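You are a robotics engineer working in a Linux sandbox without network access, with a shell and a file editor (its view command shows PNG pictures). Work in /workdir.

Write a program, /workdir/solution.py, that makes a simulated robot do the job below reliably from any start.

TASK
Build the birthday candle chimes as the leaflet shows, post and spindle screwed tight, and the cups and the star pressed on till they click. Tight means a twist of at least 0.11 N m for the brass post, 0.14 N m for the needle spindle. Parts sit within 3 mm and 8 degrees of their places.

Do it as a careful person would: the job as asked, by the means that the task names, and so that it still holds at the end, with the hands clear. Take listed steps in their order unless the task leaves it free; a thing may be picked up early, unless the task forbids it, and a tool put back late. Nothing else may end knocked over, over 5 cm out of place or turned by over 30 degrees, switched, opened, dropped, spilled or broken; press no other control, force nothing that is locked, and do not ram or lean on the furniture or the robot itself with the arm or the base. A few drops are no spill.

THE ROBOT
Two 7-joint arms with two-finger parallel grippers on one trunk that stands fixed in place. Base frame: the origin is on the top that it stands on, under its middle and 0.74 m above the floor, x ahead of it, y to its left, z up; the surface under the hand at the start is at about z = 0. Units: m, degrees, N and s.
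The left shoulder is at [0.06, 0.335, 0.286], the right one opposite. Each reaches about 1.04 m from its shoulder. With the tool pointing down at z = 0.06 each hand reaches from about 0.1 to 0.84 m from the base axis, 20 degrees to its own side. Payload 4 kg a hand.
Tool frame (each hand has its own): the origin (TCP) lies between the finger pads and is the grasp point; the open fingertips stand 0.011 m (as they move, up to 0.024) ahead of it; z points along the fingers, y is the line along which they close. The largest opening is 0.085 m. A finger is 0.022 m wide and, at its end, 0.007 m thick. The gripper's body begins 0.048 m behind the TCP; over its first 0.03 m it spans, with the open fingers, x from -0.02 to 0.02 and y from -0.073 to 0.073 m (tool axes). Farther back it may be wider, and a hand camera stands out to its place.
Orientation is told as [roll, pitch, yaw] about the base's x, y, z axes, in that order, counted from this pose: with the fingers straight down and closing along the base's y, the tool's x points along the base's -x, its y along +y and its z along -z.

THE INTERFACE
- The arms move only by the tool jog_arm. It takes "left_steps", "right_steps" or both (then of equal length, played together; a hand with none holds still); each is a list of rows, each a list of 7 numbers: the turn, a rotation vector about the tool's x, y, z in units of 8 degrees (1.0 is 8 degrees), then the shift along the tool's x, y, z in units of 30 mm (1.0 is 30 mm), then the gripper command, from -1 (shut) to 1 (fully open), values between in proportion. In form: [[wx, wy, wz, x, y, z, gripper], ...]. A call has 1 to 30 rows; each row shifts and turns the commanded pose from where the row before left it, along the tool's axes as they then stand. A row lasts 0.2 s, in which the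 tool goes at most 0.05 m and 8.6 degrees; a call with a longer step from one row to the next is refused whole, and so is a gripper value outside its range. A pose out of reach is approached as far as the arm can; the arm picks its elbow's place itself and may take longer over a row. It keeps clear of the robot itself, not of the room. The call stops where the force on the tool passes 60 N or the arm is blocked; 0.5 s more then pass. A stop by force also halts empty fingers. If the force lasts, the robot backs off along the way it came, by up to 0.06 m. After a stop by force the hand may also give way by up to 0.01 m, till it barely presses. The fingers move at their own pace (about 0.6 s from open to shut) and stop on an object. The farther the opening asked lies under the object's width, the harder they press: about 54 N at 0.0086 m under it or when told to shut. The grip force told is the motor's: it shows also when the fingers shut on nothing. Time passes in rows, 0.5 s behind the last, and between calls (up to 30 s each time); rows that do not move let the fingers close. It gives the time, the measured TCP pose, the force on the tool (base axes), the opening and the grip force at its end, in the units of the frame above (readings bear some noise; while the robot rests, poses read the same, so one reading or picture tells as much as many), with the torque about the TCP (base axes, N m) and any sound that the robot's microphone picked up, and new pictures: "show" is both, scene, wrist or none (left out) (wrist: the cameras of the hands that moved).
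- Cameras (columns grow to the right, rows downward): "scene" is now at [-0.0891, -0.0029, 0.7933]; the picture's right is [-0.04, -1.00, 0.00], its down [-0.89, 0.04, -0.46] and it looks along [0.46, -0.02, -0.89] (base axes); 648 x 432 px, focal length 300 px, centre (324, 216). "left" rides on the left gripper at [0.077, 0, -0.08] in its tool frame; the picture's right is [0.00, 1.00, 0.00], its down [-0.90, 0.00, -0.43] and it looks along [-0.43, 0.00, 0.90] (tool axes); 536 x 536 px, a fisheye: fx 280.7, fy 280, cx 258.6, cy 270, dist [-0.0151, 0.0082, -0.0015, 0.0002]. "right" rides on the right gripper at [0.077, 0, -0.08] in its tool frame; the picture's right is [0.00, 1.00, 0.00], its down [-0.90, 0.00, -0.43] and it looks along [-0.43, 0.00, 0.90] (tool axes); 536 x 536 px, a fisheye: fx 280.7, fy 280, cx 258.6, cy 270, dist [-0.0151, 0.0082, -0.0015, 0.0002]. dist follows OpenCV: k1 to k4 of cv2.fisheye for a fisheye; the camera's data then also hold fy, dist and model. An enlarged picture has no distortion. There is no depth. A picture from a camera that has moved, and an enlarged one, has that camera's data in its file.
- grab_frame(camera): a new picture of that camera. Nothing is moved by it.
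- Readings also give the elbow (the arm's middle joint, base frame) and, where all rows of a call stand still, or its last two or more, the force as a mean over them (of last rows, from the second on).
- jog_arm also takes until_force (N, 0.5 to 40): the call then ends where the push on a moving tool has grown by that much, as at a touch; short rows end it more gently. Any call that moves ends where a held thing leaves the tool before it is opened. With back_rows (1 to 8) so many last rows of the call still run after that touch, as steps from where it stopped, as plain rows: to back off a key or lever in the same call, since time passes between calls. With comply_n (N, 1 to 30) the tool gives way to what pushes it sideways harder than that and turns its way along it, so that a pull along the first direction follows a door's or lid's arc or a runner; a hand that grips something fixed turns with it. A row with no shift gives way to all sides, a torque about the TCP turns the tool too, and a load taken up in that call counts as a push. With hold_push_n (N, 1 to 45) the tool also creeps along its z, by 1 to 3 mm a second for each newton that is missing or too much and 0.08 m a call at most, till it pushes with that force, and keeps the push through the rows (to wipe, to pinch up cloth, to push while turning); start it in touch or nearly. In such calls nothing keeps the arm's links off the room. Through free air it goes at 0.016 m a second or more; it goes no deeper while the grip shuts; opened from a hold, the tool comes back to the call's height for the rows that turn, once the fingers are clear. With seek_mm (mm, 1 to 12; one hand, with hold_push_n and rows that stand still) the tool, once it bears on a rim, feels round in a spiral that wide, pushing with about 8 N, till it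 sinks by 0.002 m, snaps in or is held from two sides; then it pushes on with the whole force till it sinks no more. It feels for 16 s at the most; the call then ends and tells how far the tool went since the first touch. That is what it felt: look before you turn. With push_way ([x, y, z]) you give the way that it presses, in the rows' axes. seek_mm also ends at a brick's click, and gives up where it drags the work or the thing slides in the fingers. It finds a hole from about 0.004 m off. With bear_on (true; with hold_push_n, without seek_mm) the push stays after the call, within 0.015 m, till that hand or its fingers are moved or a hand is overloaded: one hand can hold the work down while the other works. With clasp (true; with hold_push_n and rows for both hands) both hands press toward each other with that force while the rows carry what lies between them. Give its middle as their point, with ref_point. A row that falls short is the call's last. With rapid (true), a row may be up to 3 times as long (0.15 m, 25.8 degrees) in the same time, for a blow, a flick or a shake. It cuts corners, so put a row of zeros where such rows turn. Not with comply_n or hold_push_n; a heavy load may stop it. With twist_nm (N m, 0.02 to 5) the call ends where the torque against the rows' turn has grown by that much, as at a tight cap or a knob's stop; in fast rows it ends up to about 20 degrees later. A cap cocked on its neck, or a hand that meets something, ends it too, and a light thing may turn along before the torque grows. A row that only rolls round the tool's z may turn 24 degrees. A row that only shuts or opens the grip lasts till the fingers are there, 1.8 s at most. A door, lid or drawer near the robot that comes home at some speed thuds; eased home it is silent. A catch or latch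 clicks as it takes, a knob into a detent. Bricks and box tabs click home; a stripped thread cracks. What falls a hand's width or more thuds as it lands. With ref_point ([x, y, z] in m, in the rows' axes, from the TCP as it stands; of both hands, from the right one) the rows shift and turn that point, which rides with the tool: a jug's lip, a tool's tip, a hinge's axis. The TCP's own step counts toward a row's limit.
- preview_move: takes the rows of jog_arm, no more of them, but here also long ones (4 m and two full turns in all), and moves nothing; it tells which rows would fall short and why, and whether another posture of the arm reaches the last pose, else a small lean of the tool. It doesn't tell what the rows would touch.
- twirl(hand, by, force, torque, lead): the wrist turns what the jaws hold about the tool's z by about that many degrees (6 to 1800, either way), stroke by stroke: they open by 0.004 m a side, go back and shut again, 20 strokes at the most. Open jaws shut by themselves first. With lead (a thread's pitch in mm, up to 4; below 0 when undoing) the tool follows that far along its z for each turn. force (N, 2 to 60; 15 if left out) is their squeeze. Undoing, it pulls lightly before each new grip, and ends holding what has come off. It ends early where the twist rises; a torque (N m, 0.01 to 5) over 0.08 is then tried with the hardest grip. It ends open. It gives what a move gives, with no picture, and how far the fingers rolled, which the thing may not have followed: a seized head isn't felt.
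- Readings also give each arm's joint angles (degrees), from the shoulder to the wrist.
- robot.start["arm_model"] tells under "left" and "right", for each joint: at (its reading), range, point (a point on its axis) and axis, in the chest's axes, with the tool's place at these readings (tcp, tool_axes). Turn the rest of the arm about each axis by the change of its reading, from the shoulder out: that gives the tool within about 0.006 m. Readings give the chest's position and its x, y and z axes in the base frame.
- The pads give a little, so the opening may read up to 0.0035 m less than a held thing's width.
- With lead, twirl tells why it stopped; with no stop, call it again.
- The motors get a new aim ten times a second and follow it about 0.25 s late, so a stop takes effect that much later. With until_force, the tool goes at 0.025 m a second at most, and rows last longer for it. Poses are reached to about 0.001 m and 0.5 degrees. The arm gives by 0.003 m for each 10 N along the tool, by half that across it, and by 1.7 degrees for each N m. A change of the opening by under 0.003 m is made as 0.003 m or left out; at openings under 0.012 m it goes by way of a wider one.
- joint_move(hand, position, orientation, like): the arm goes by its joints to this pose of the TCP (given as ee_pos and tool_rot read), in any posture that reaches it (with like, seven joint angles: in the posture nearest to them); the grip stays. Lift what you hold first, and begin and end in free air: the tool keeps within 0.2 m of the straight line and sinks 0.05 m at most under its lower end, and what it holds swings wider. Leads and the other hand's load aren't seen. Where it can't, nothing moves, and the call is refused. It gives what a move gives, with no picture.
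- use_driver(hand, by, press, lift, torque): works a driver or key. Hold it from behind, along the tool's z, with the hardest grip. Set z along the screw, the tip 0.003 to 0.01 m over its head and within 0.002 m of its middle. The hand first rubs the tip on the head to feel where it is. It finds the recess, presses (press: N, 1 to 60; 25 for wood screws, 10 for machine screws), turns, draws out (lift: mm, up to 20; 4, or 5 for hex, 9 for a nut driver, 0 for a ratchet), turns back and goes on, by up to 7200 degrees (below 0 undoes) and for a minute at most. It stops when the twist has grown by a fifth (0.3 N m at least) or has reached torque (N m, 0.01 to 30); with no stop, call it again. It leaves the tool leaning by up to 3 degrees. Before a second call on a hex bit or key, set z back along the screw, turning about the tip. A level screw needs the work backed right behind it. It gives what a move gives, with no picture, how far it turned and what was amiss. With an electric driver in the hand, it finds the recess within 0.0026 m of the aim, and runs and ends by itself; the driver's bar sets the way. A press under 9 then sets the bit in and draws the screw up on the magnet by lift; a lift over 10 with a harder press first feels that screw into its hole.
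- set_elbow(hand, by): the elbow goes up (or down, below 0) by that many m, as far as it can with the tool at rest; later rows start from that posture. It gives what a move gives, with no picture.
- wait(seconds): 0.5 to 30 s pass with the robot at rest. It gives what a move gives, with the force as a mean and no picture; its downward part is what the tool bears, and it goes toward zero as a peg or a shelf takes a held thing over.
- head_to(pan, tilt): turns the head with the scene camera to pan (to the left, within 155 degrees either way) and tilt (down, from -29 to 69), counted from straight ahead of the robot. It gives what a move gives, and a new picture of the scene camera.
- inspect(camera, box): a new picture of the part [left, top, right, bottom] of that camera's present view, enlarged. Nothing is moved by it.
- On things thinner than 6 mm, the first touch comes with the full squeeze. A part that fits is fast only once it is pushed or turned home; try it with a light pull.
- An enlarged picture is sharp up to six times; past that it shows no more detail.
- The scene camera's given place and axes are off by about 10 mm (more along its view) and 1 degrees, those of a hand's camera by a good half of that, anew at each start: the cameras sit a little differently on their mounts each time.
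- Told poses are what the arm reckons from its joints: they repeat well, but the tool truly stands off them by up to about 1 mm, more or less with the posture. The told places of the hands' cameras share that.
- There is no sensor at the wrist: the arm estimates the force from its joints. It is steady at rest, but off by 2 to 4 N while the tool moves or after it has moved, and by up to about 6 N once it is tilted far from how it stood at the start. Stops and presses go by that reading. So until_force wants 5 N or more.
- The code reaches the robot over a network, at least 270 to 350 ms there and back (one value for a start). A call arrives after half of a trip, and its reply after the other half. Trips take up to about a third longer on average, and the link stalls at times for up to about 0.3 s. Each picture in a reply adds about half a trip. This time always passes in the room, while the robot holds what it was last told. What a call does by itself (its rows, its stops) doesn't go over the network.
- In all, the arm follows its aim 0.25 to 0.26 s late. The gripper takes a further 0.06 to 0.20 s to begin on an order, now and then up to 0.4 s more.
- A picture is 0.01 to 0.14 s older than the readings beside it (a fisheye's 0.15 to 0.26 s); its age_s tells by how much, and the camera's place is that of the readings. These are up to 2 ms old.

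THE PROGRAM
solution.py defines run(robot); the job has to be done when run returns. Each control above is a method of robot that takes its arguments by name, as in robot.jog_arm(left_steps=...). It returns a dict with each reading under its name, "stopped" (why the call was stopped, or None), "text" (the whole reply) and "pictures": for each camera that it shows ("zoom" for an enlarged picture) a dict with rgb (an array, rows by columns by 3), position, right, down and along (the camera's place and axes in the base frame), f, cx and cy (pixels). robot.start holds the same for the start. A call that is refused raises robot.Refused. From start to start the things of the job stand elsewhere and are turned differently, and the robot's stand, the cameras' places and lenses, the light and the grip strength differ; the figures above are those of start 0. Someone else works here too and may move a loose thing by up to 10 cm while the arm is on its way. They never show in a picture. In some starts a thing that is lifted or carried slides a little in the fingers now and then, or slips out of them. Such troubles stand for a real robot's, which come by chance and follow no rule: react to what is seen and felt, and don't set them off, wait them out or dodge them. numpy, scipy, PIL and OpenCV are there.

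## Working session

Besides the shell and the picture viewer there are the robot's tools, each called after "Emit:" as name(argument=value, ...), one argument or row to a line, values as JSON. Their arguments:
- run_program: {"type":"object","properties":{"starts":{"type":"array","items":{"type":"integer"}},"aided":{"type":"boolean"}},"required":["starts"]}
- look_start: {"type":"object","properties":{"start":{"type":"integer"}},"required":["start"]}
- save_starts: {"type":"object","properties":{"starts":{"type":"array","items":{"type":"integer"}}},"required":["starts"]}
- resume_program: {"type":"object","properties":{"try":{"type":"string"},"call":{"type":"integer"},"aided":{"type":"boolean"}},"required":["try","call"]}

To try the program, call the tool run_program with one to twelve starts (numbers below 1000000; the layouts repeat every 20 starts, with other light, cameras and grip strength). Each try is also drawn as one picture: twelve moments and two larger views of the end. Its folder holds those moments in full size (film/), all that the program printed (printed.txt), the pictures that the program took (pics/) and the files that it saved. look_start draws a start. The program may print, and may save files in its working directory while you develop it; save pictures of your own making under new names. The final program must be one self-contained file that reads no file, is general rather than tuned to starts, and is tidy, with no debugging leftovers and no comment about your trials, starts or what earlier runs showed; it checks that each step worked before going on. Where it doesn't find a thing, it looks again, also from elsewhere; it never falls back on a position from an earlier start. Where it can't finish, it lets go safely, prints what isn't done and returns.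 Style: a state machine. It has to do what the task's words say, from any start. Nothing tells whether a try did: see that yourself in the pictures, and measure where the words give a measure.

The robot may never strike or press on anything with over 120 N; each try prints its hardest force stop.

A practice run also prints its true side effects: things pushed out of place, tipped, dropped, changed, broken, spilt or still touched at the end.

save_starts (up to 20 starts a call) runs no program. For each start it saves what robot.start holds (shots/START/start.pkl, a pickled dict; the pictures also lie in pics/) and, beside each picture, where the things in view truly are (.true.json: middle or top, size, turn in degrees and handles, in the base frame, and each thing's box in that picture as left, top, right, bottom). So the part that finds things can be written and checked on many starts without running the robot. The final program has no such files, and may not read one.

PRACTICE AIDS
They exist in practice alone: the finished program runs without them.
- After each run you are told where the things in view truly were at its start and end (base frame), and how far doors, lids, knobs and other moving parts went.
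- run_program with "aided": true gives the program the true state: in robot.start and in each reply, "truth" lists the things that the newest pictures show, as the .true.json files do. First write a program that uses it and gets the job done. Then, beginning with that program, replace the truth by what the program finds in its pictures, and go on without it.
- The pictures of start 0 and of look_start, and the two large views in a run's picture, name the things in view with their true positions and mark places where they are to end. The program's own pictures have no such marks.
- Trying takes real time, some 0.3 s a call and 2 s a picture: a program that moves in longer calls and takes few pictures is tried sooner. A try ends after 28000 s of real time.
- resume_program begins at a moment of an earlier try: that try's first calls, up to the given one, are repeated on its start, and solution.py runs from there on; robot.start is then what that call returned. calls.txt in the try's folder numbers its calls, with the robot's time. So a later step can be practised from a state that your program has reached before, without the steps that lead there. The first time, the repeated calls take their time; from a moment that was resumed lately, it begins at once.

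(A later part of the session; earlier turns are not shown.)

View /tmp/a.png

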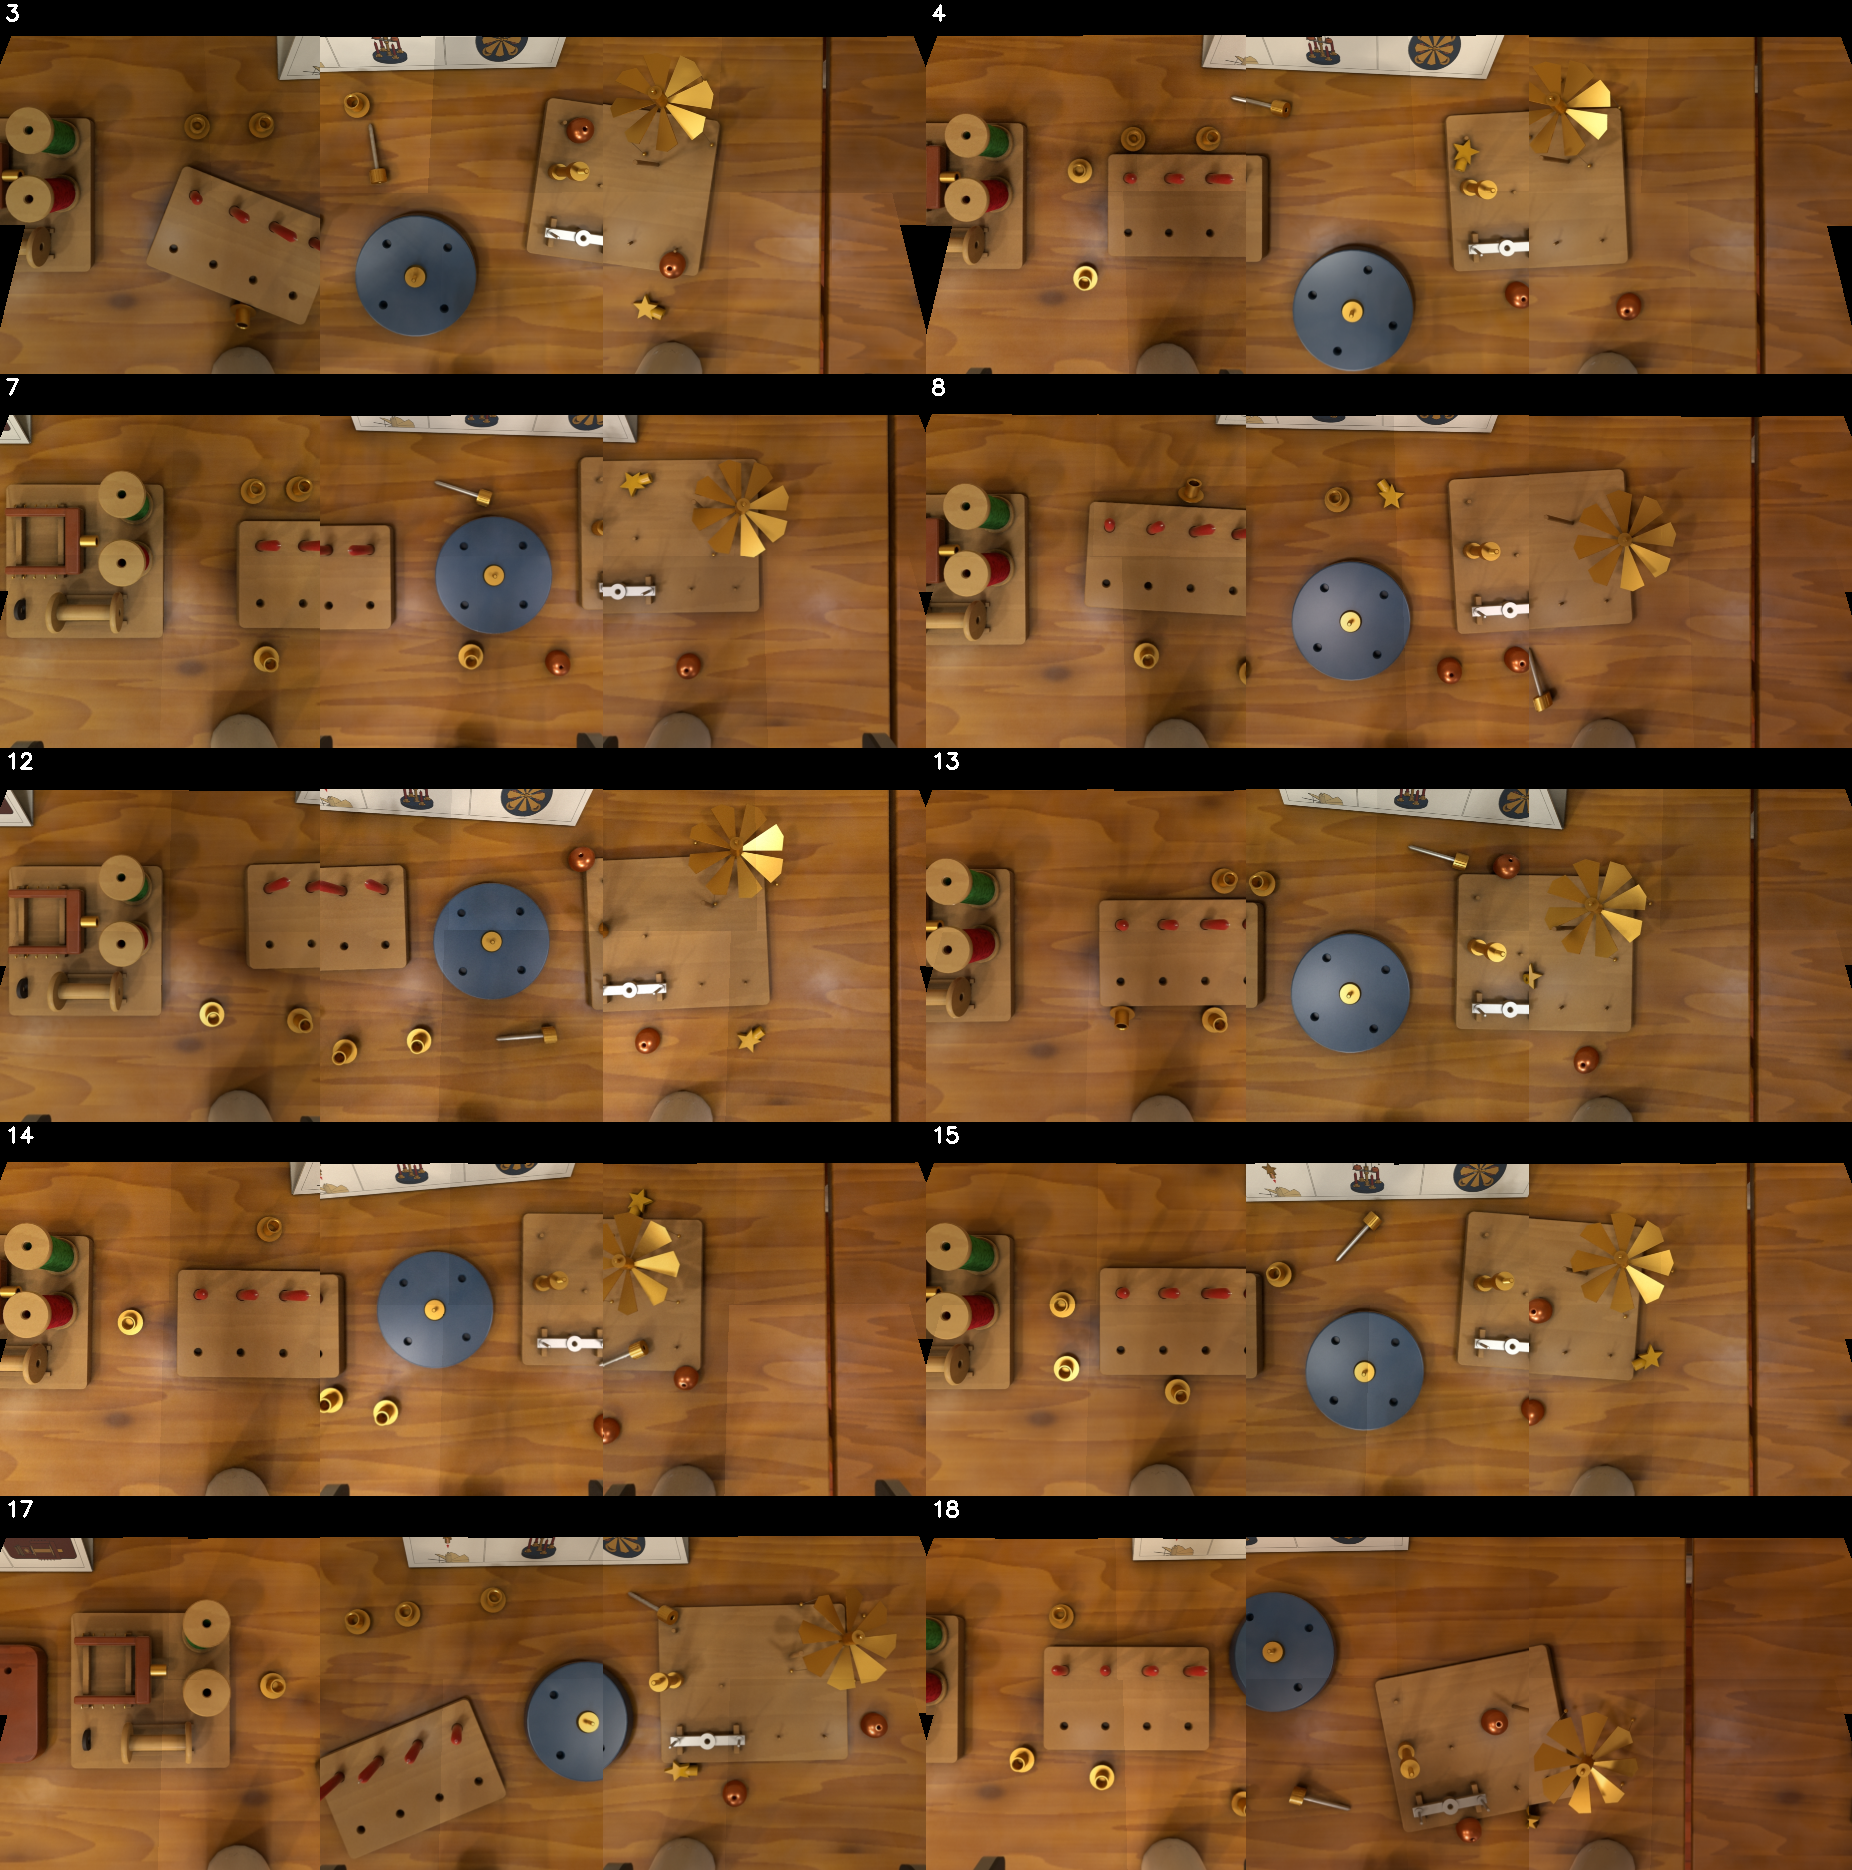

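```bash
cd /workdir; ls; ls dev dev/src; cat dev/src/a_head.py dev/src/b_shapes.py dev/src/d_vision.py
```

```text
dev
layouts.txt
pics
runs
shots
solution.py
start0
dev:
cal0.py
data.py
fix0.pkl
geo.py
geo2.py
geo3.py
lib0.py
lib1.py
logs.py
models1.py
mont.py
recorder.py
shapefit.py
src
survey_exp.py
v0.py

dev/src:
a_head.py
b_shapes.py
d_vision.py
"""Builds the birthday candle chimes.

The hand cameras find each part by matching its outline. A planner picks a grasp that is clear of
the surroundings both where the part lies and where it goes. A state machine works through the
leaflet's steps and checks each of them before it goes on.

Poses are 4 x 4 matrices in the base frame, in metres. Shapes are written in millimetres, with z
up from the part's foot.
"""
import itertools
from collections import namedtuple
from dataclasses import dataclass

import cv2
import numpy as np
from numpy.linalg import inv, norm
from scipy.optimize import least_squares
from scipy.spatial.transform import Rotation

MM = 0.001
X, Y, Z = np.eye(3)
HERE = np.eye(4)


# Poses

def rot(axes, degrees):
    return Rotation.from_euler(axes, degrees, degrees=True).as_matrix()


def frame(place=(0, 0, 0), turn=HERE[:3, :3]):
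    pose = np.eye(4)
    pose[:3, :3], pose[:3, 3] = turn, place
    return pose


def turned(axes, degrees):
    return frame(turn=rot(axes, degrees))


def apply(pose, points):
    return np.asarray(points) @ pose[:3, :3].T + pose[:3, 3]


def unit(vectors):
    return vectors / (norm(vectors, axis=-1, keepdims=True) + 1e-12)


def raised(pose, height):
    return frame(height * Z) @ pose


def nudge(pose, twist):
    """The pose shifted and turned about its own origin, along the axes it is given in."""
    return frame(pose[:3, 3] + twist[:3], Rotation.from_rotvec(twist[3:]).as_matrix() @ pose[:3, :3])


def between(a, b):
    """The twist that nudges pose a into pose b."""
    return np.r_[b[:3, 3] - a[:3, 3], Rotation.from_matrix(b[:3, :3] @ a[:3, :3].T).as_rotvec()]


def wrap(degrees, period=360):
    return (degrees + period / 2) % period - period / 2


def heading(vector):
    return np.degrees(np.arctan2(vector[1], vector[0]))


def angle(a, b):
    return np.degrees(np.arctan2(norm(np.cross(a, b)), np.dot(a, b)))


def swing(a, b):
    """The least turn, as a rotation vector, that takes direction a to direction b."""
    return unit(np.cross(a, b)) * np.radians(angle(a, b))


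def aligned(pose, axis):
    """The pose, tipped so that its z lies along the axis."""
    return nudge(pose, np.r_[0, 0, 0, swing(pose[:3, 2], axis)])


def ring(radius, degrees):
    turn = np.radians(degrees)
    return np.c_[radius * np.cos(turn), radius * np.sin(turn)]


# Shapes

def along_lines(starts, ends, gap):
    """Points about a gap apart on the lines, and the direction of the line at each."""
    counts = np.ceil(norm(ends - starts, axis=1) / gap).astype(int)
    line = np.repeat(np.arange(len(counts)), counts)
    share = (np.arange(len(line)) - (np.cumsum(counts) - counts)[line] + 0.5) / counts[line]
    spans = (ends - starts)[line]
    return starts[line] + share[:, None] * spans, unit(spans)


def on_circles(radii, heights, gap):
    """Points about a gap apart on circles about z, their outward directions and their circles."""
    counts = np.where(radii > 0, np.clip(2 * np.pi * radii / gap, 8, 240), 0).astype(int)
    circle = np.repeat(np.arange(len(counts)), counts)
    turn = 2 * np.pi * (np.arange(len(circle)) - (np.cumsum(counts) - counts)[circle]) / counts[circle]
    outward = np.c_[np.cos(turn), np.sin(turn), 0 * turn]
    return outward * radii[circle, None] + heights[circle, None] * Z, outward, circle


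def through_box(points, eye, low, high):
    """Where the sight lines from the points to the eye enter and leave a box, and their directions."""
    ways = unit(eye - points) + 1e-12
    a, b = (low - points) / ways, (high - points) / ways
    near = np.maximum(np.minimum(a, b).max(-1), 0.4 * MM)
    far = np.minimum(np.maximum(a, b).min(-1), norm(eye - points, axis=-1))
    return near, far, ways


class Solid:
    """A body made from a flat outline. It lies between the corners low and high of its own frame."""
    CELL = 0.2 * MM

    def __init__(self, outline, pose, low, high):
        self.pose, self.back, self.low, self.high = pose, inv(pose), low, high
        self.corner = outline.min(0) - 4 * self.CELL
        cells = (outline - self.corner) / self.CELL
        mask = np.zeros((cells.max(0)[::-1] + 5).astype(int), np.uint8)
        cv2.fillPoly(mask, [np.round(cells * 16).astype(np.int32)], 1, shift=4)
        self.mask = cv2.erode(mask, np.ones((3, 3), np.uint8)) > 0

    def in_outline(self, a, b):
        column = np.clip((a - self.corner[0]) / self.CELL + 0.5, 0, self.mask.shape[1] - 1)
        row = np.clip((b - self.corner[1]) / self.CELL + 0.5, 0, self.mask.shape[0] - 1)
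        return self.mask[row.astype(int), column.astype(int)]

    def hides(self, points, eye):
        points = apply(self.back, points)
        near, far, ways = through_box(points, apply(self.back, eye), self.low, self.high)
        hit = far > near
        if hit.any():
            near, depth = near[hit, None], (far - near)[hit, None]
            steps = near + depth * np.linspace(0.01, 0.99, int(np.clip(depth.max() / MM, 3, 40)))
            hit[hit] = self.inside(points[hit, None] + steps[..., None] * ways[hit, None]).any(1)
        return hit


class Lathe(Solid):
    """A turned body. Its profile of (radius, height) runs out along the foot, up, and in again."""

    def __init__(self, profile, pose=HERE):
        self.profile = np.array(profile) * MM
        (_, bottom), (radius, top) = self.profile.min(0), self.profile.max(0)
        outline = np.vstack([self.profile, self.profile[::-1] * [-1, 1]])
        super().__init__(outline, pose, np.array([-radius, -radius, bottom]), np.array([radius, radius, top]))
        self.normals = unit(np.diff(self.profile, axis=0))[:, ::-1] * [1, -1]
        self.sharp = (self.normals[1:] * self.normals[:-1]).sum(1) < np.cos(np.radians(33))

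    def inside(self, points):
        return self.in_outline(np.hypot(points[..., 0], points[..., 1]), points[..., 2])

    def edges(self, eye, gap):
        points, outward, circle = on_circles(*self.profile[1:-1].T, gap)
        sight = np.c_[((eye - points) * outward).sum(1), eye[2] - points[:, 2]]
        before, after = ((sight * self.normals[circle + k]).sum(1) > 0 for k in (0, 1))
        shown = np.where(self.sharp[circle], before | after, before != after)
        level = (self.profile[:-1] * self.normals).sum(1) - self.normals[:, 1] * eye[2]
        cosine = level / (self.normals[:, 0] * np.hypot(eye[0], eye[1]) + 1e-12)
        sides = np.tile(np.flatnonzero(np.abs(cosine) < 1), 2)
        turn = heading(eye) + np.degrees(np.arccos(cosine[sides])) * np.repeat([-1, 1], len(sides) // 2)
        ends = (np.c_[ring(self.profile[k, 0], turn), self.profile[k, 1]] for k in (sides, sides + 1))
        flanks, ways = along_lines(*ends, gap)
        return np.vstack([points[shown], flanks]), np.vstack([np.cross(Z, outward[shown]), ways])

    def surface(self, gap):
        section = np.vstack([self.profile, along_lines(self.profile[:-1], self.profile[1:], gap)[0]])
        return on_circles(*section.T, gap)[0]


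class Prism(Solid):
    """A plate with an outline of (x, y) between two heights."""

    def __init__(self, outline, bottom, top, pose=HERE):
        outline = np.array(outline) * MM
        super().__init__(outline, pose, np.r_[outline.min(0), bottom * MM], np.r_[outline.max(0), top * MM])
        lower, upper = (np.c_[outline, np.full(len(outline), z * MM)] for z in (bottom, top))
        lines = [(upper, np.roll(upper, 1, 0))]
        if top - bottom > 1:
            lines += [(lower, np.roll(lower, 1, 0)), (lower, upper)]
        self.starts, self.ends = map(np.vstack, zip(*lines))

    def inside(self, points):
        return self.in_outline(points[..., 0], points[..., 1]) & (
            np.abs(2 * points[..., 2] - self.low[2] - self.high[2]) < self.high[2] - self.low[2] - self.CELL)

    def edges(self, eye, gap):
        return along_lines(self.starts, self.ends, gap)

    def surface(self, gap):
        x, y = np.mgrid[self.low[0] + gap / 2:self.high[0]:gap, self.low[1] + gap / 2:self.high[1]:gap]
        x, y = x[self.in_outline(x, y)], y[self.in_outline(x, y)]
        faces = [np.c_[x, y, np.full(len(x), z)] for z in (self.low[2], self.high[2])]
        return np.vstack([self.starts, self.edges(None, gap)[0], *faces])


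class Shape:
    """Solids that belong together."""

    def __init__(self, *solids):
        self.solids = solids
        self.points = np.vstack([apply(solid.pose, solid.surface(4 * MM)) for solid in solids])
        self.middle = (self.points.min(0) + self.points.max(0)) / 2
        self.radius = norm(self.points - self.middle, axis=1).max()

    def hides(self, points, eye):
        hidden = np.zeros(len(points), bool)
        for solid in self.solids:
            hidden[~hidden] = solid.hides(points[~hidden], eye)
        return hidden

    def edges(self, eye, gap):
        """Points on the outlines and creases that the eye sees, and the edge's direction at each."""
        found = []
        for solid in self.solids:
            points, ways = solid.edges(apply(solid.back, eye), gap)
            found.append((apply(solid.pose, points), ways @ solid.pose[:3, :3].T))
        points, ways = map(np.vstack, zip(*found))
        seen = ~self.hides(points, eye)
        return points[seen], ways[seen]


def oblong(length, width):
    return np.array([(-1, -1), (1, -1), (1, 1), (-1, 1)]) * (length / 2, width / 2)


def at(x, y, z=0):
    return frame(np.array([x, y, z]) * MM)


# Seeing

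class View:
    """A pinhole picture and the pose of its camera: x right, y down, z along the view."""

    def __init__(self, rgb, pose, focal, centre):
        self.rgb, self.focal, self.centre = rgb, focal, np.array(centre)
        self.pose, self.back, self.eye = pose, inv(pose), pose[:3, 3]
        self.size = np.array(rgb.shape[1::-1])
        self.gradients = {}
        self.hiders = []

    def project(self, points):
        local = apply(self.back, points)
        return local[..., :2] / np.maximum(local[..., 2:], MM) * self.focal + self.centre

    def on_level(self, pixels, height):
        """The points at that height which the pixels show."""
        rays = np.c_[(pixels - self.centre) / self.focal, np.ones(len(pixels))] @ self.pose[:3, :3].T
        return self.eye + rays * (height - self.eye[2]) / rays[:, 2:]

    def frames(self, points):
        pixels = self.project(points)
        return ((pixels > 3) & (pixels < self.size - 4)).all(-1)

    def sees(self, points):
        seen = self.frames(points)
        for shape, pose in self.hiders:
            back = inv(pose)
            seen[seen] = ~shape.hides(apply(back, points[seen]), apply(back, self.eye))
        return seen

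    def gradient(self, blur):
        if blur not in self.gradients:
            lab = cv2.GaussianBlur(cv2.cvtColor(self.rgb.astype(np.float32) / 255, cv2.COLOR_RGB2Lab), (0, 0), blur)
            across, down = (cv2.Scharr(lab, -1, k, 1 - k, scale=blur / 32) for k in (1, 0))
            pairs = (across, across), (across, down), (down, down)
            self.gradients[blur] = np.dstack([np.einsum("ijk,ijk->ij", a, b) for a, b in pairs])
        return self.gradients[blur]

    def colours(self, points):
        columns, rows = np.clip(self.project(points) + 0.5, 0, self.size - 1).astype(int).T
        return self.rgb[rows, columns]


def edge_strength(tensor, nx, ny):
    """How much more the colour changes along the normal than across it."""
    xx, xy, yy = tensor[..., 0], tensor[..., 1], tensor[..., 2]
    along = np.maximum(xx * (nx * nx) + xy * (2 * nx * ny) + yy * (ny * ny), 0)
    return np.maximum(np.sqrt(along) - np.sqrt(np.maximum(xx + yy - along, 0)), 0)


def from_above(views, low, high, pixel):
    """Pictures from one eye, joined into the straight-down view of the table between two corners."""
    eye = views[0].eye
    size = np.ceil((np.array(high) - low)[::-1] / pixel).astype(int)
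    pose = frame(eye, np.c_[-Y, -X, -Z])
    joined = View(np.zeros((*size[::-1], 3), np.uint8), pose, eye[2] / pixel, (high - eye[:2])[::-1] / pixel)
    corners = np.array([(0, 0), (1, 0), (1, 1), (0, 1)], np.float32) * size.astype(np.float32)
    for view in sorted(views, key=lambda v: v.focal):
        warp = cv2.getPerspectiveTransform(view.project(joined.on_level(corners, 0)).astype(np.float32), corners)
        shrink = view.focal / joined.focal
        source = cv2.GaussianBlur(view.rgb, (0, 0), 0.35 * shrink) if shrink > 1.3 else view.rgb
        covered = cv2.warpPerspective(np.full(view.size[::-1], 255, np.uint8), warp, size) == 255
        joined.rgb[covered] = cv2.warpPerspective(source, warp, size)[covered]
    return joined
```

```bash
cd /workdir; cat dev/v0.py dev/cal0.py dev/models1.py dev/data.py dev/logs.py dev/recorder.py
```

```text
import cv2
import numpy as np
from scipy.spatial.transform import Rotation
MM = 0.001
X, Y, Z = np.eye(3)
inv = np.linalg.inv
norm = np.linalg.norm
def rot(axes, degrees): return Rotation.from_euler(axes, degrees, degrees=True).as_matrix()
def frame(place=(0, 0, 0), turn=None):
    pose = np.eye(4); pose[:3, 3] = place
    if turn is not None: pose[:3, :3] = turn
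    return pose
def apply(pose, points): return np.asarray(points) @ pose[:3, :3].T + pose[:3, 3]
def unit(v): return v / (norm(v, axis=-1, keepdims=True) + 1e-12)
def nudge(pose, twist):
    return frame(pose[:3, 3] + twist[:3], Rotation.from_rotvec(twist[3:]).as_matrix() @ pose[:3, :3])
def between(a, b):
    return np.r_[b[:3, 3] - a[:3, 3], Rotation.from_matrix(b[:3, :3] @ a[:3, :3].T).as_rotvec()]
def line_points(a, b, gap):
    n = max(2, int(norm(b - a) / gap))
    return a + ((np.arange(n) + 0.5) / n)[:, None] * (b - a), np.tile(unit(b - a), (n, 1))

class Solid:
    CELL = 0.2 * MM
    def rasterise(self, outline):
        self.corner = outline.min(0) - 4 * self.CELL
        cells = (outline - self.corner) / self.CELL
        self.mask = np.zeros((cells.max(0)[::-1] + 5).astype(int), np.uint8)
        cv2.fillPoly(self.mask, [np.round(cells * 16).astype(np.int32)], 1, shift=4)
        self.mask = cv2.erode(self.mask, np.ones((3, 3), np.uint8))
    def in_outline(self, a, b):
        i = np.clip((a - self.corner[0]) / self.CELL + 0.5, 0, self.mask.shape[1] - 1).astype(int)
        j = np.clip((b - self.corner[1]) / self.CELL + 0.5, 0, self.mask.shape[0] - 1).astype(int)
        return self.mask[j, i] > 0
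    def hides(self, points, eye):
        points, eye = apply(self.back, points), apply(self.back, eye)
        way = unit(eye - points)
        way[np.abs(way) < 1e-9] = 1e-9
        a, b = (self.low - points) / way, (self.high - points) / way
        near = np.maximum(np.minimum(a, b).max(1), 0.4 * MM)
        far = np.minimum(np.maximum(a, b).min(1), norm(eye - points, axis=1))
        hit = far > near
        if hit.any():
            near, far = near[hit], far[hit]
            t = near[:, None] + (far - near)[:, None] * np.linspace(0.01, 0.99, int(np.clip((far - near).max() / (0.7 * MM), 3, 70)))
            hit[hit] = self.inside(points[hit, None] + t[..., None] * way[hit, None]).any(1)
        return hit

class Lathe(Solid):
    def __init__(self, profile, pose=np.eye(4), smooth=()):
        self.profile = np.array(profile) * MM
        self.pose, self.back, self.smooth = pose, inv(pose), smooth
        self.rasterise(np.vstack([self.profile, self.profile[::-1] * [-1, 1]]) if self.profile[0, 0] == 0 else self.profile)
        r = self.profile[:, 0].max()
        self.low, self.high = np.array([-r, -r, self.profile[:, 1].min()]), np.array([r, r, self.profile[:, 1].max()])
    def inside(self, p): return self.in_outline(np.hypot(p[..., 0], p[..., 1]), p[..., 2])
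    def edges(self, eye, gap):
        eye = apply(self.back, eye)
        found = []; ids=[]
        for i, (r, z) in enumerate(self.profile):
            if r > 0 and i not in self.smooth:
                a = np.linspace(0, 2 * np.pi, int(np.clip(2 * np.pi * r / gap, 8, 120)), endpoint=False)
                found.append((np.c_[r * np.cos(a), r * np.sin(a), z + 0 * a], np.c_[-np.sin(a), np.cos(a), 0 * a])); ids+= [i]*len(a)
        for i,((r0, z0), (r1, z1)) in enumerate(zip(self.profile, self.profile[1:])):
            if z1 - z0 > 0.8 * MM:
                cosine = (r0 + (r1 - r0) / (z1 - z0) * (eye[2] - z0)) / (np.hypot(eye[0], eye[1]) + 1e-9)
                if abs(cosine) < 1:
                    for a in np.arctan2(eye[1], eye[0]) + np.arccos(cosine) * np.array([-1, 1]):
                        out = np.array([np.cos(a), np.sin(a), 0])
                        found.append(line_points(r0 * out + z0 * Z, r1 * out + z1 * Z, gap)); ids+=[i+0.5]*len(found[-1][0])
        self.ids=np.array(ids)
        points, ways = map(np.vstack, zip(*found))
        return apply(self.pose, points), ways @ self.pose[:3, :3].T

class Prism(Solid):
    def __init__(self, outline, z0, z1, pose=np.eye(4)):
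        self.outline = np.array(outline) * MM
        self.pose, self.back = pose, inv(pose)
        self.rasterise(self.outline)
        self.low, self.high = np.r_[self.outline.min(0), z0 * MM], np.r_[self.outline.max(0), z1 * MM]
    def inside(self, p):
        return self.in_outline(p[..., 0], p[..., 1]) & (p[..., 2] > self.low[2]) & (p[..., 2] < self.high[2])
    def edges(self, eye, gap):
        lower, upper = (np.c_[self.outline, np.full(len(self.outline), z)] for z in (self.low[2], self.high[2]))
        pairs = [*zip(upper, np.roll(upper, 1, 0))]
        if self.high[2] - self.low[2] > 1.2 * MM:
            pairs += [*zip(lower, np.roll(lower, 1, 0)), *zip(lower, upper)]
        found=[line_points(a, b, gap) for a, b in pairs]
        self.ids=np.concatenate([[i]*len(f[0]) for i,f in enumerate(found)])
        points, ways = map(np.vstack, zip(*found))
        return apply(self.pose, points), ways @ self.pose[:3, :3].T

class Model:
    def __init__(self, *solids): self.solids = solids
    def hides(self, pose, points, eye):
        back = inv(pose)
        points, eye = apply(back, points), apply(back, eye)
        hidden = np.zeros(len(points), bool)
        for solid in self.solids:
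            hidden[~hidden] = solid.hides(points[~hidden], eye)
        return hidden
    def edges(self, pose, eye, gap):
        local = apply(inv(pose), eye)
        points, ways = map(np.vstack, zip(*(s.edges(local, gap) for s in self.solids)))
        seen = ~self.hides(np.eye(4), points, local)
        self.ids=np.vstack([np.c_[np.full(len(s.ids),k),s.ids] for k,s in enumerate(self.solids)])[seen]
        return points[seen], ways[seen]

class View:
    def __init__(self, picture, fix=np.eye(4)):
        axes = np.array([picture[k] for k in ("right", "down", "along")]).T
        self.told = frame(picture["position"], Rotation.from_matrix(axes).as_matrix())
        self.set_pose(self.told @ fix)
        self.f, self.centre = picture["f"], np.array([picture["cx"], picture["cy"]]) - 0.5
        self.rgb = picture["rgb"]
        self.lab = cv2.cvtColor(self.rgb.astype(np.float32) / 255, cv2.COLOR_RGB2Lab)
        self.slopes = {}
    def set_pose(self, pose):
        self.pose, self.back, self.eye = pose, inv(pose), pose[:3, 3]
    def project(self, points):
        q = apply(self.back, points)
        return q[..., :2] / q[..., 2:] * self.f + self.centre
    def slope(self, blur):
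        if blur not in self.slopes:
            soft = cv2.GaussianBlur(self.lab, (0, 0), blur)
            self.slopes[blur] = [cv2.Scharr(soft, -1, a, 1 - a, scale=blur / 32) for a in (1, 0)]
        return self.slopes[blur]
    def strength(self, pixels, normals, blur):
        u, v = pixels[..., 0].astype(np.float32), pixels[..., 1].astype(np.float32)
        gx, gy = (cv2.remap(g, u, v, cv2.INTER_LINEAR) for g in self.slope(blur))
        nx, ny = normals[..., :1], normals[..., 1:]
        return np.maximum(norm(gx * nx + gy * ny, axis=-1) - norm(gy * nx - gx * ny, axis=-1), 0)

def measure(model, pose, view, reach, gap, blur=1.2):
    p, w = model.edges(pose, view.eye, gap); ids=model.ids
    P, W = apply(pose, p), w @ pose[:3, :3].T
    uv = view.project(P)
    t = view.project(P + W * 1e-4) - uv
    h, wd = view.lab.shape[:2]
    q = apply(view.back, P)
    ok = (uv > 3).all(1) & (uv < [wd - 4, h - 4]).all(1) & (norm(t, axis=1) > 0.25 * 1e-4 * view.f / q[:, 2])
    P, uv, t, q, ids = P[ok], uv[ok], unit(t[ok]), q[ok], ids[ok]
    n = t[:, ::-1] * [1, -1]
    s = np.arange(-reach, reach + 0.1, 0.5)
    e = view.strength(uv[:, None] + s[None, :, None] * n[:, None], n[:, None], blur)
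    peak = np.zeros_like(e, bool); peak[:, 1:-1] = (e[:, 1:-1] >= e[:, :-2]) & (e[:, 1:-1] > e[:, 2:])
    value = peak * e / (e + 1.0) * np.exp(-0.5 * (s / (0.6 * reach)) ** 2)
    k = np.clip(value.argmax(1), 1, len(s) - 2); i = np.arange(len(k))
    a, b, c = e[i, k - 1], e[i, k], e[i, k + 1]
    off = s[k] + 0.25 * np.clip((a - c) / np.minimum(a - 2 * b + c, -1e-6), -1, 1)
    wt = peak[i, k] * b ** 2 / (b ** 2 + 0.7 ** 2)
    g = np.c_[n, -(n * q[:, :2]).sum(1) / q[:, 2]] * (view.f / q[:, 2:]) @ view.pose[:3, :3].T
    return P, g, off, wt, ids

def fit(model, pose, views, sigma, reaches=(16, 10, 6, 4, 3, 3), gap=1*MM):
    start = pose; prior = np.diag(1 / np.square(sigma))
    for reach in reaches:
        P, g, off, wt, ids = map(np.concatenate, zip(*(measure(model, pose, v, reach, gap, 1.2 if reach<8 else 2.) for v in views)))
        J = np.c_[g, np.cross(P - pose[:3, 3], g)]
        d = np.zeros(6); e = between(start, pose)
        for _ in range(4):
            w = wt / (1 + ((off - J @ d) / (0.25 * reach)) ** 2) / 4
            H = (J.T * w) @ J
            d = np.linalg.solve(H + prior, (J.T * w) @ off - prior @ e)
        pose = nudge(pose, d)
    score = np.mean(wt * (np.abs(off) < 1.5))
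    return pose, H, score

def overlay(model, pose, view, scale=2, gap=0.7*MM, img=None, col=(0,255,0)):
    im = cv2.resize(view.rgb[..., ::-1], None, fx=scale, fy=scale, interpolation=cv2.INTER_CUBIC) if img is None else img
    p, _ = model.edges(pose, view.eye, gap)
    for u, v in (view.project(apply(pose, p)) + 0.5) * scale - 0.5:
        if abs(u)<5000 and abs(v)<5000: cv2.circle(im, (int(u * 16), int(v * 16)), 12, col, -1, cv2.LINE_AA, 4)
    return im

def shape_report(model, poses, views, reach=6, gap=0.5*MM):
    rows=[]
    for pose,v in zip(poses,views):
        P,g,off,wt,ids=measure(model,pose,v,reach,gap)
        for k,s in enumerate(model.solids):
            m=ids[:,0]==k
            T=pose@s.pose; q=apply(inv(T),P[m]); gl=g[m]@T[:3,:3]
            rad=unit(q*[1,1,0])
            rows.append(np.c_[ids[m],(gl*rad).sum(1)*MM,gl[:,2]*MM,off[m],wt[m]])
    A=np.vstack(rows)
    for key in sorted({tuple(a) for a in A[:,:2]}):
        s=model.solids[int(key[0])]
        if not isinstance(s,Lathe): continue
        a=A[(A[:,:2]==key).all(1)]; J=a[:,2:4].copy(); d=np.zeros(2)
        if key[1]%1: J[:,1]=0
        for _ in range(8):
            w=a[:,5]/(1+((a[:,4]-J@d)/1.)**2); d=np.linalg.solve((J.T*w)@J+np.eye(2)*1,(J.T*w)@a[:,4])
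        print(key[0].item(),key[1].item(),np.round(s.profile[int(key[1])]/MM,2),'dr,dz',np.round(d,2),'n',len(a),'w',np.round(w.mean(),2))
import sys,pickle; sys.path.insert(0,'/workdir/dev')
from v0 import *
from mont import mont
from scipy.optimize import least_squares
def base(top=20,boss=26,hr=60):
    return Model(Lathe([(0,0),(85,0),(85,top-1.5),(84.6,top-.4),(83.5,top),(0,top)],smooth=(2,4)), Lathe([(0,top),(14,top),(14,boss),(3,boss),(3,37),(2,38),(0,38)]),
      *[Lathe([(0,top-.1),(6.,top-.1),(6.,top-0.05),(0,top-0.05)],frame(rot('z',45+90*k)@[hr*MM,0,0]),smooth=(1,)) for k in range(4)])
def handeye(views, fits):
    def res(x):
        fix=nudge(np.eye(4),x[:6]); T=frame(x[6:9],rot('z',x[9])); out=[x[:3]/0.01,x[3:6]/0.02]
        for v,(p,H) in zip(views,fits):
            pred=v.pose@inv(v.told@fix)@T
            C=inv(H)*4+np.diag([.0004]*3+[.001]*3)**2
            out.append(np.linalg.cholesky(inv(C)).T@between(p,pred))
        return np.concatenate(out)
    r=least_squares(res,np.r_[np.zeros(6),0.216,0.05,0,171],x_scale=[1e-3]*9+[.1])
    x=r.x; print('sd',np.round(np.sqrt(np.diag(inv(r.jac.T@r.jac)))*([1e3]*3+[57]*3+[1e3]*3+[1]),2))
    return nudge(np.eye(4),x[:6]),frame(x[6:9],rot('z',x[9])),x
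if __name__=='__main__':
  B=base(); out={}
  for h in 'RL':
    T=frame([0.216,0.05,0],rot('z',171)); views=[];fits=[]
    for i in range(8):
        v=View(pickle.load(open(f'runs/007_start0/{h}cal{i}.pkl','rb')))
        p,H,s=fit(B,T,[v],[.01]*3+[.02]*3,(40,30,20,12,8,6,4,3,3))
        views.append(v); fits.append((p,H))
    if h=='R': shape_report(B,[f[0] for f in fits],views)
    fix,T,x=handeye(views,fits); print(np.round(x*([1e3]*3+[57]*3+[1e3]*3+[1]),2)); out[h]=fix
    for v,(p,H) in zip(views,fits):
        print(np.round(between(T,v.told@fix@v.back@p)*[1e3,1e3,1e3,57,57,57],2), np.round(np.sqrt(np.diag(inv(H)))*[1e3,1e3,1e3,57,57,57],2))
  pickle.dump(out,open('dev/fix0.pkl','wb'))
FIX=nudge(np.eye(4),np.array([0.000125, -0.000651, -0.000761,  0.005177, -0.006214,  0.005289]))
_a=np.radians(90+36*np.arange(10)); _r=np.where(np.arange(10)%2,9,20)
STAR=Model(Prism(np.c_[_r*np.cos(_a),27.8+_r*np.sin(_a)],-2.8,2.8,frame(turn=rot('x',90))),Lathe([(0,9),(2.6,9),(2.6,0),(7,0),(7,14),(4,20),(0,20)],smooth=(4,5)))
BRACKET=Model(Prism([(-52,-7),(52,-7),(52,7),(-52,7)],0,4.4),Lathe([(3.4,0),(11,0),(11,8),(3.4,8)]),*[Lathe([(0,4.4),(6,4.4),(6,8),(2,8),(2,33.5),(0,33.5)],frame([s*44*MM,0,0])) for s in (-1,1)])
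SPINDLE=Model(Lathe([(0,0),(11.2,0),(11.2,20),(2.5,20),(2.5,84),(0.5,88),(0,88)]))
BELL=Model(Lathe([(0,0),(18,0),(18,8),(14,16.5),(3.7,20),(2.4,19),(2.4,5),(0,5)],smooth=(2,3)))
_b=np.radians([-45,0,45])
WHEEL=Model(Lathe([(0,52),(8,52),(8,86.5),(2.5,86.5),(2.5,94),(0,94)]),*[Prism([(7,-2.1),(58.3,-17.2),(64.4,0),(58.3,17.2),(7,2.1)],-.3,.3,frame([0,0,0.0615],rot('xyz',[25,0,45*k]))) for k in range(8)],
   *[Lathe([(0,0),*[(2.5*np.cos(b),2.5+2.5*np.sin(b)) for b in _b],(0.4,5),(0.4,61),(0,61)],frame(rot('z',45+90*k)@[63*MM,0,0]),smooth=(1,2,3,4,5)) for k in range(4)])
def grasp(S,h,phi,alpha,depth,tip=0.023):
    return S@frame([0,0,h],rot('z',phi)@rot('y',alpha)@DOWN)@frame([0,0,depth-tip])
def looks(A,S,M,h,size,rpys,name,sig=(.004,.004,.003,.1,.1,.1),dist=0.2,starts=None,H=0.1):
    V=[]; c=apply(S,[0,0,h])
    for i,r in enumerate(rpys):
        A.travel(lookpose(c,dist,r,8),0.24 if i==0 else H); V.append(View(A.zoom(c,size,f'{name}{i}'),FIX))
    res=[fit(M,s,V,sig,(30,20,12,8,5,3,3)) for s in (starts or [S])]
    T,_,s=max(res,key=lambda r:r[2]); print(name,'fit',np.round(T[:3,3],4),np.round(T[:3,2],3),round(s,2))
    cv2.imwrite(name+'_fit.png',np.hstack([overlay(M,T,v,1) for v in V])); return T
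import sys,glob,json,pickle; sys.path.insert(0,'/workdir/dev')
from logs import load,rgb
from mont import mont
def build(*names):
    src=''.join(open(f).read() for f in sorted(glob.glob('/workdir/dev/src/*.py')) if not names or f.split('/')[-1][0] in names)
    return src
exec(compile(build(),'src','exec'))
np.set_printoptions(suppress=True,linewidth=170,precision=3)
def told(p): return frame(p['position'],Rotation.from_matrix(np.c_[p['right'],p['down'],p['along']]).as_matrix())
def mk(p,fix=HERE): 
    rgb(p); return View(p['rgb'],told(p)@fix,p['f'],(p['cx']-.5,p['cy']-.5))
RUNS={int(r.split('start')[-1]):r for r in glob.glob('/workdir/runs/01[89]_*')}
def zooms(s): return [r[2]['pictures']['zoom'] for r in load(RUNS[s]) if r[0]=='inspect']
def truths(s):
    th={}
    for c in ['scene','left','right']:
        for t in json.load(open(f'/workdir/shots/{s%20}/pics/000_{c}.true.json'))['things']: th[(t['name'],tuple(t['centre']))]=t
    return list(th.values())
def overheads(s,fix=(HERE,HERE),pixel=0.00075):
    z=zooms(s); return [from_above([mk(p,fix[k>0]) for p in z[4*k:4*k+4]],np.array([0.06,y-0.27]),np.array([0.62,y+0.27]),pixel) for k,y in enumerate((0.42,0,-0.43))]
def overlay(shape,pose,view,img=None,scale=1,col=(0,255,0),gap=None):
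    im=cv2.resize(view.rgb[...,::-1],None,fx=scale,fy=scale,interpolation=cv2.INTER_CUBIC) if img is None else img
    p,_=shape.edges(apply(inv(pose),view.eye),gap or 4*norm(pose[:3,3]-view.eye)/view.focal/scale); P=apply(pose,p); P=P[view.sees(P)]
    for u,v in (view.project(P)+.5)*scale-.5: cv2.circle(im,(int(u*16),int(v*16)),10,col,-1,cv2.LINE_AA,4)
    return im
import pickle,glob,cv2,numpy as np,os
def load(run, pictures=True):
    out=[]; f=open(run+'/log.pkl','rb')
    while True:
        try: out.append(pickle.load(f))
        except (EOFError,pickle.UnpicklingError): break
    if pictures:
        import json
        files={}
        for j in sorted(glob.glob(run+'/pics/*.json'),key=lambda s:int(os.path.basename(s).split('_')[0])):
            if not j.endswith('.true.json'):
                d=json.load(open(j)); files.setdefault((os.path.basename(j).split('_')[1][:-5],tuple(np.round(d['position'],4)),round(d['f'],1),round(d['cx'],1),round(d['cy'],1)),[]).append(j[:-5]+'.png')
        for rec in out:
            for k,p in (rec[2].get('pictures') or {}).items():
                l=files.get((k,tuple(np.round(p['position'],4)),round(p['f'],1),round(p['cx'],1),round(p['cy'],1)))
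                if l: p['file']=l.pop(0)
    return out
def rgb(p):
    if 'rgb' not in p: p['rgb']=cv2.imread(p['file'])[...,::-1].copy()
    return p


import pickle as _pickle, time as _time
class Recorder:
    def __init__(self, robot):
        self._robot, self.start, self.Refused = robot, robot.start, robot.Refused
        self._file = open('log.pkl', 'wb'); self._note('start', {}, robot.start)
    def _note(self, name, args, reply):
        slim = dict(reply)
        if slim.get('pictures'):
            slim['pictures'] = {k: {a: b for a, b in p.items() if a != 'rgb'} for k, p in slim['pictures'].items()}
        _pickle.dump((name, args, slim, _time.time(), _time.process_time()), self._file); self._file.flush()
    def __getattr__(self, name):
        def call(**args):
            try:
                reply = getattr(self._robot, name)(**args)
            except self.Refused as refusal:
                self._note(name, args, {'refused': str(refusal)}); raise
            self._note(name, args, reply)
            return reply
        return call
_run = run
def run(robot):
    _run(Recorder(robot))
```

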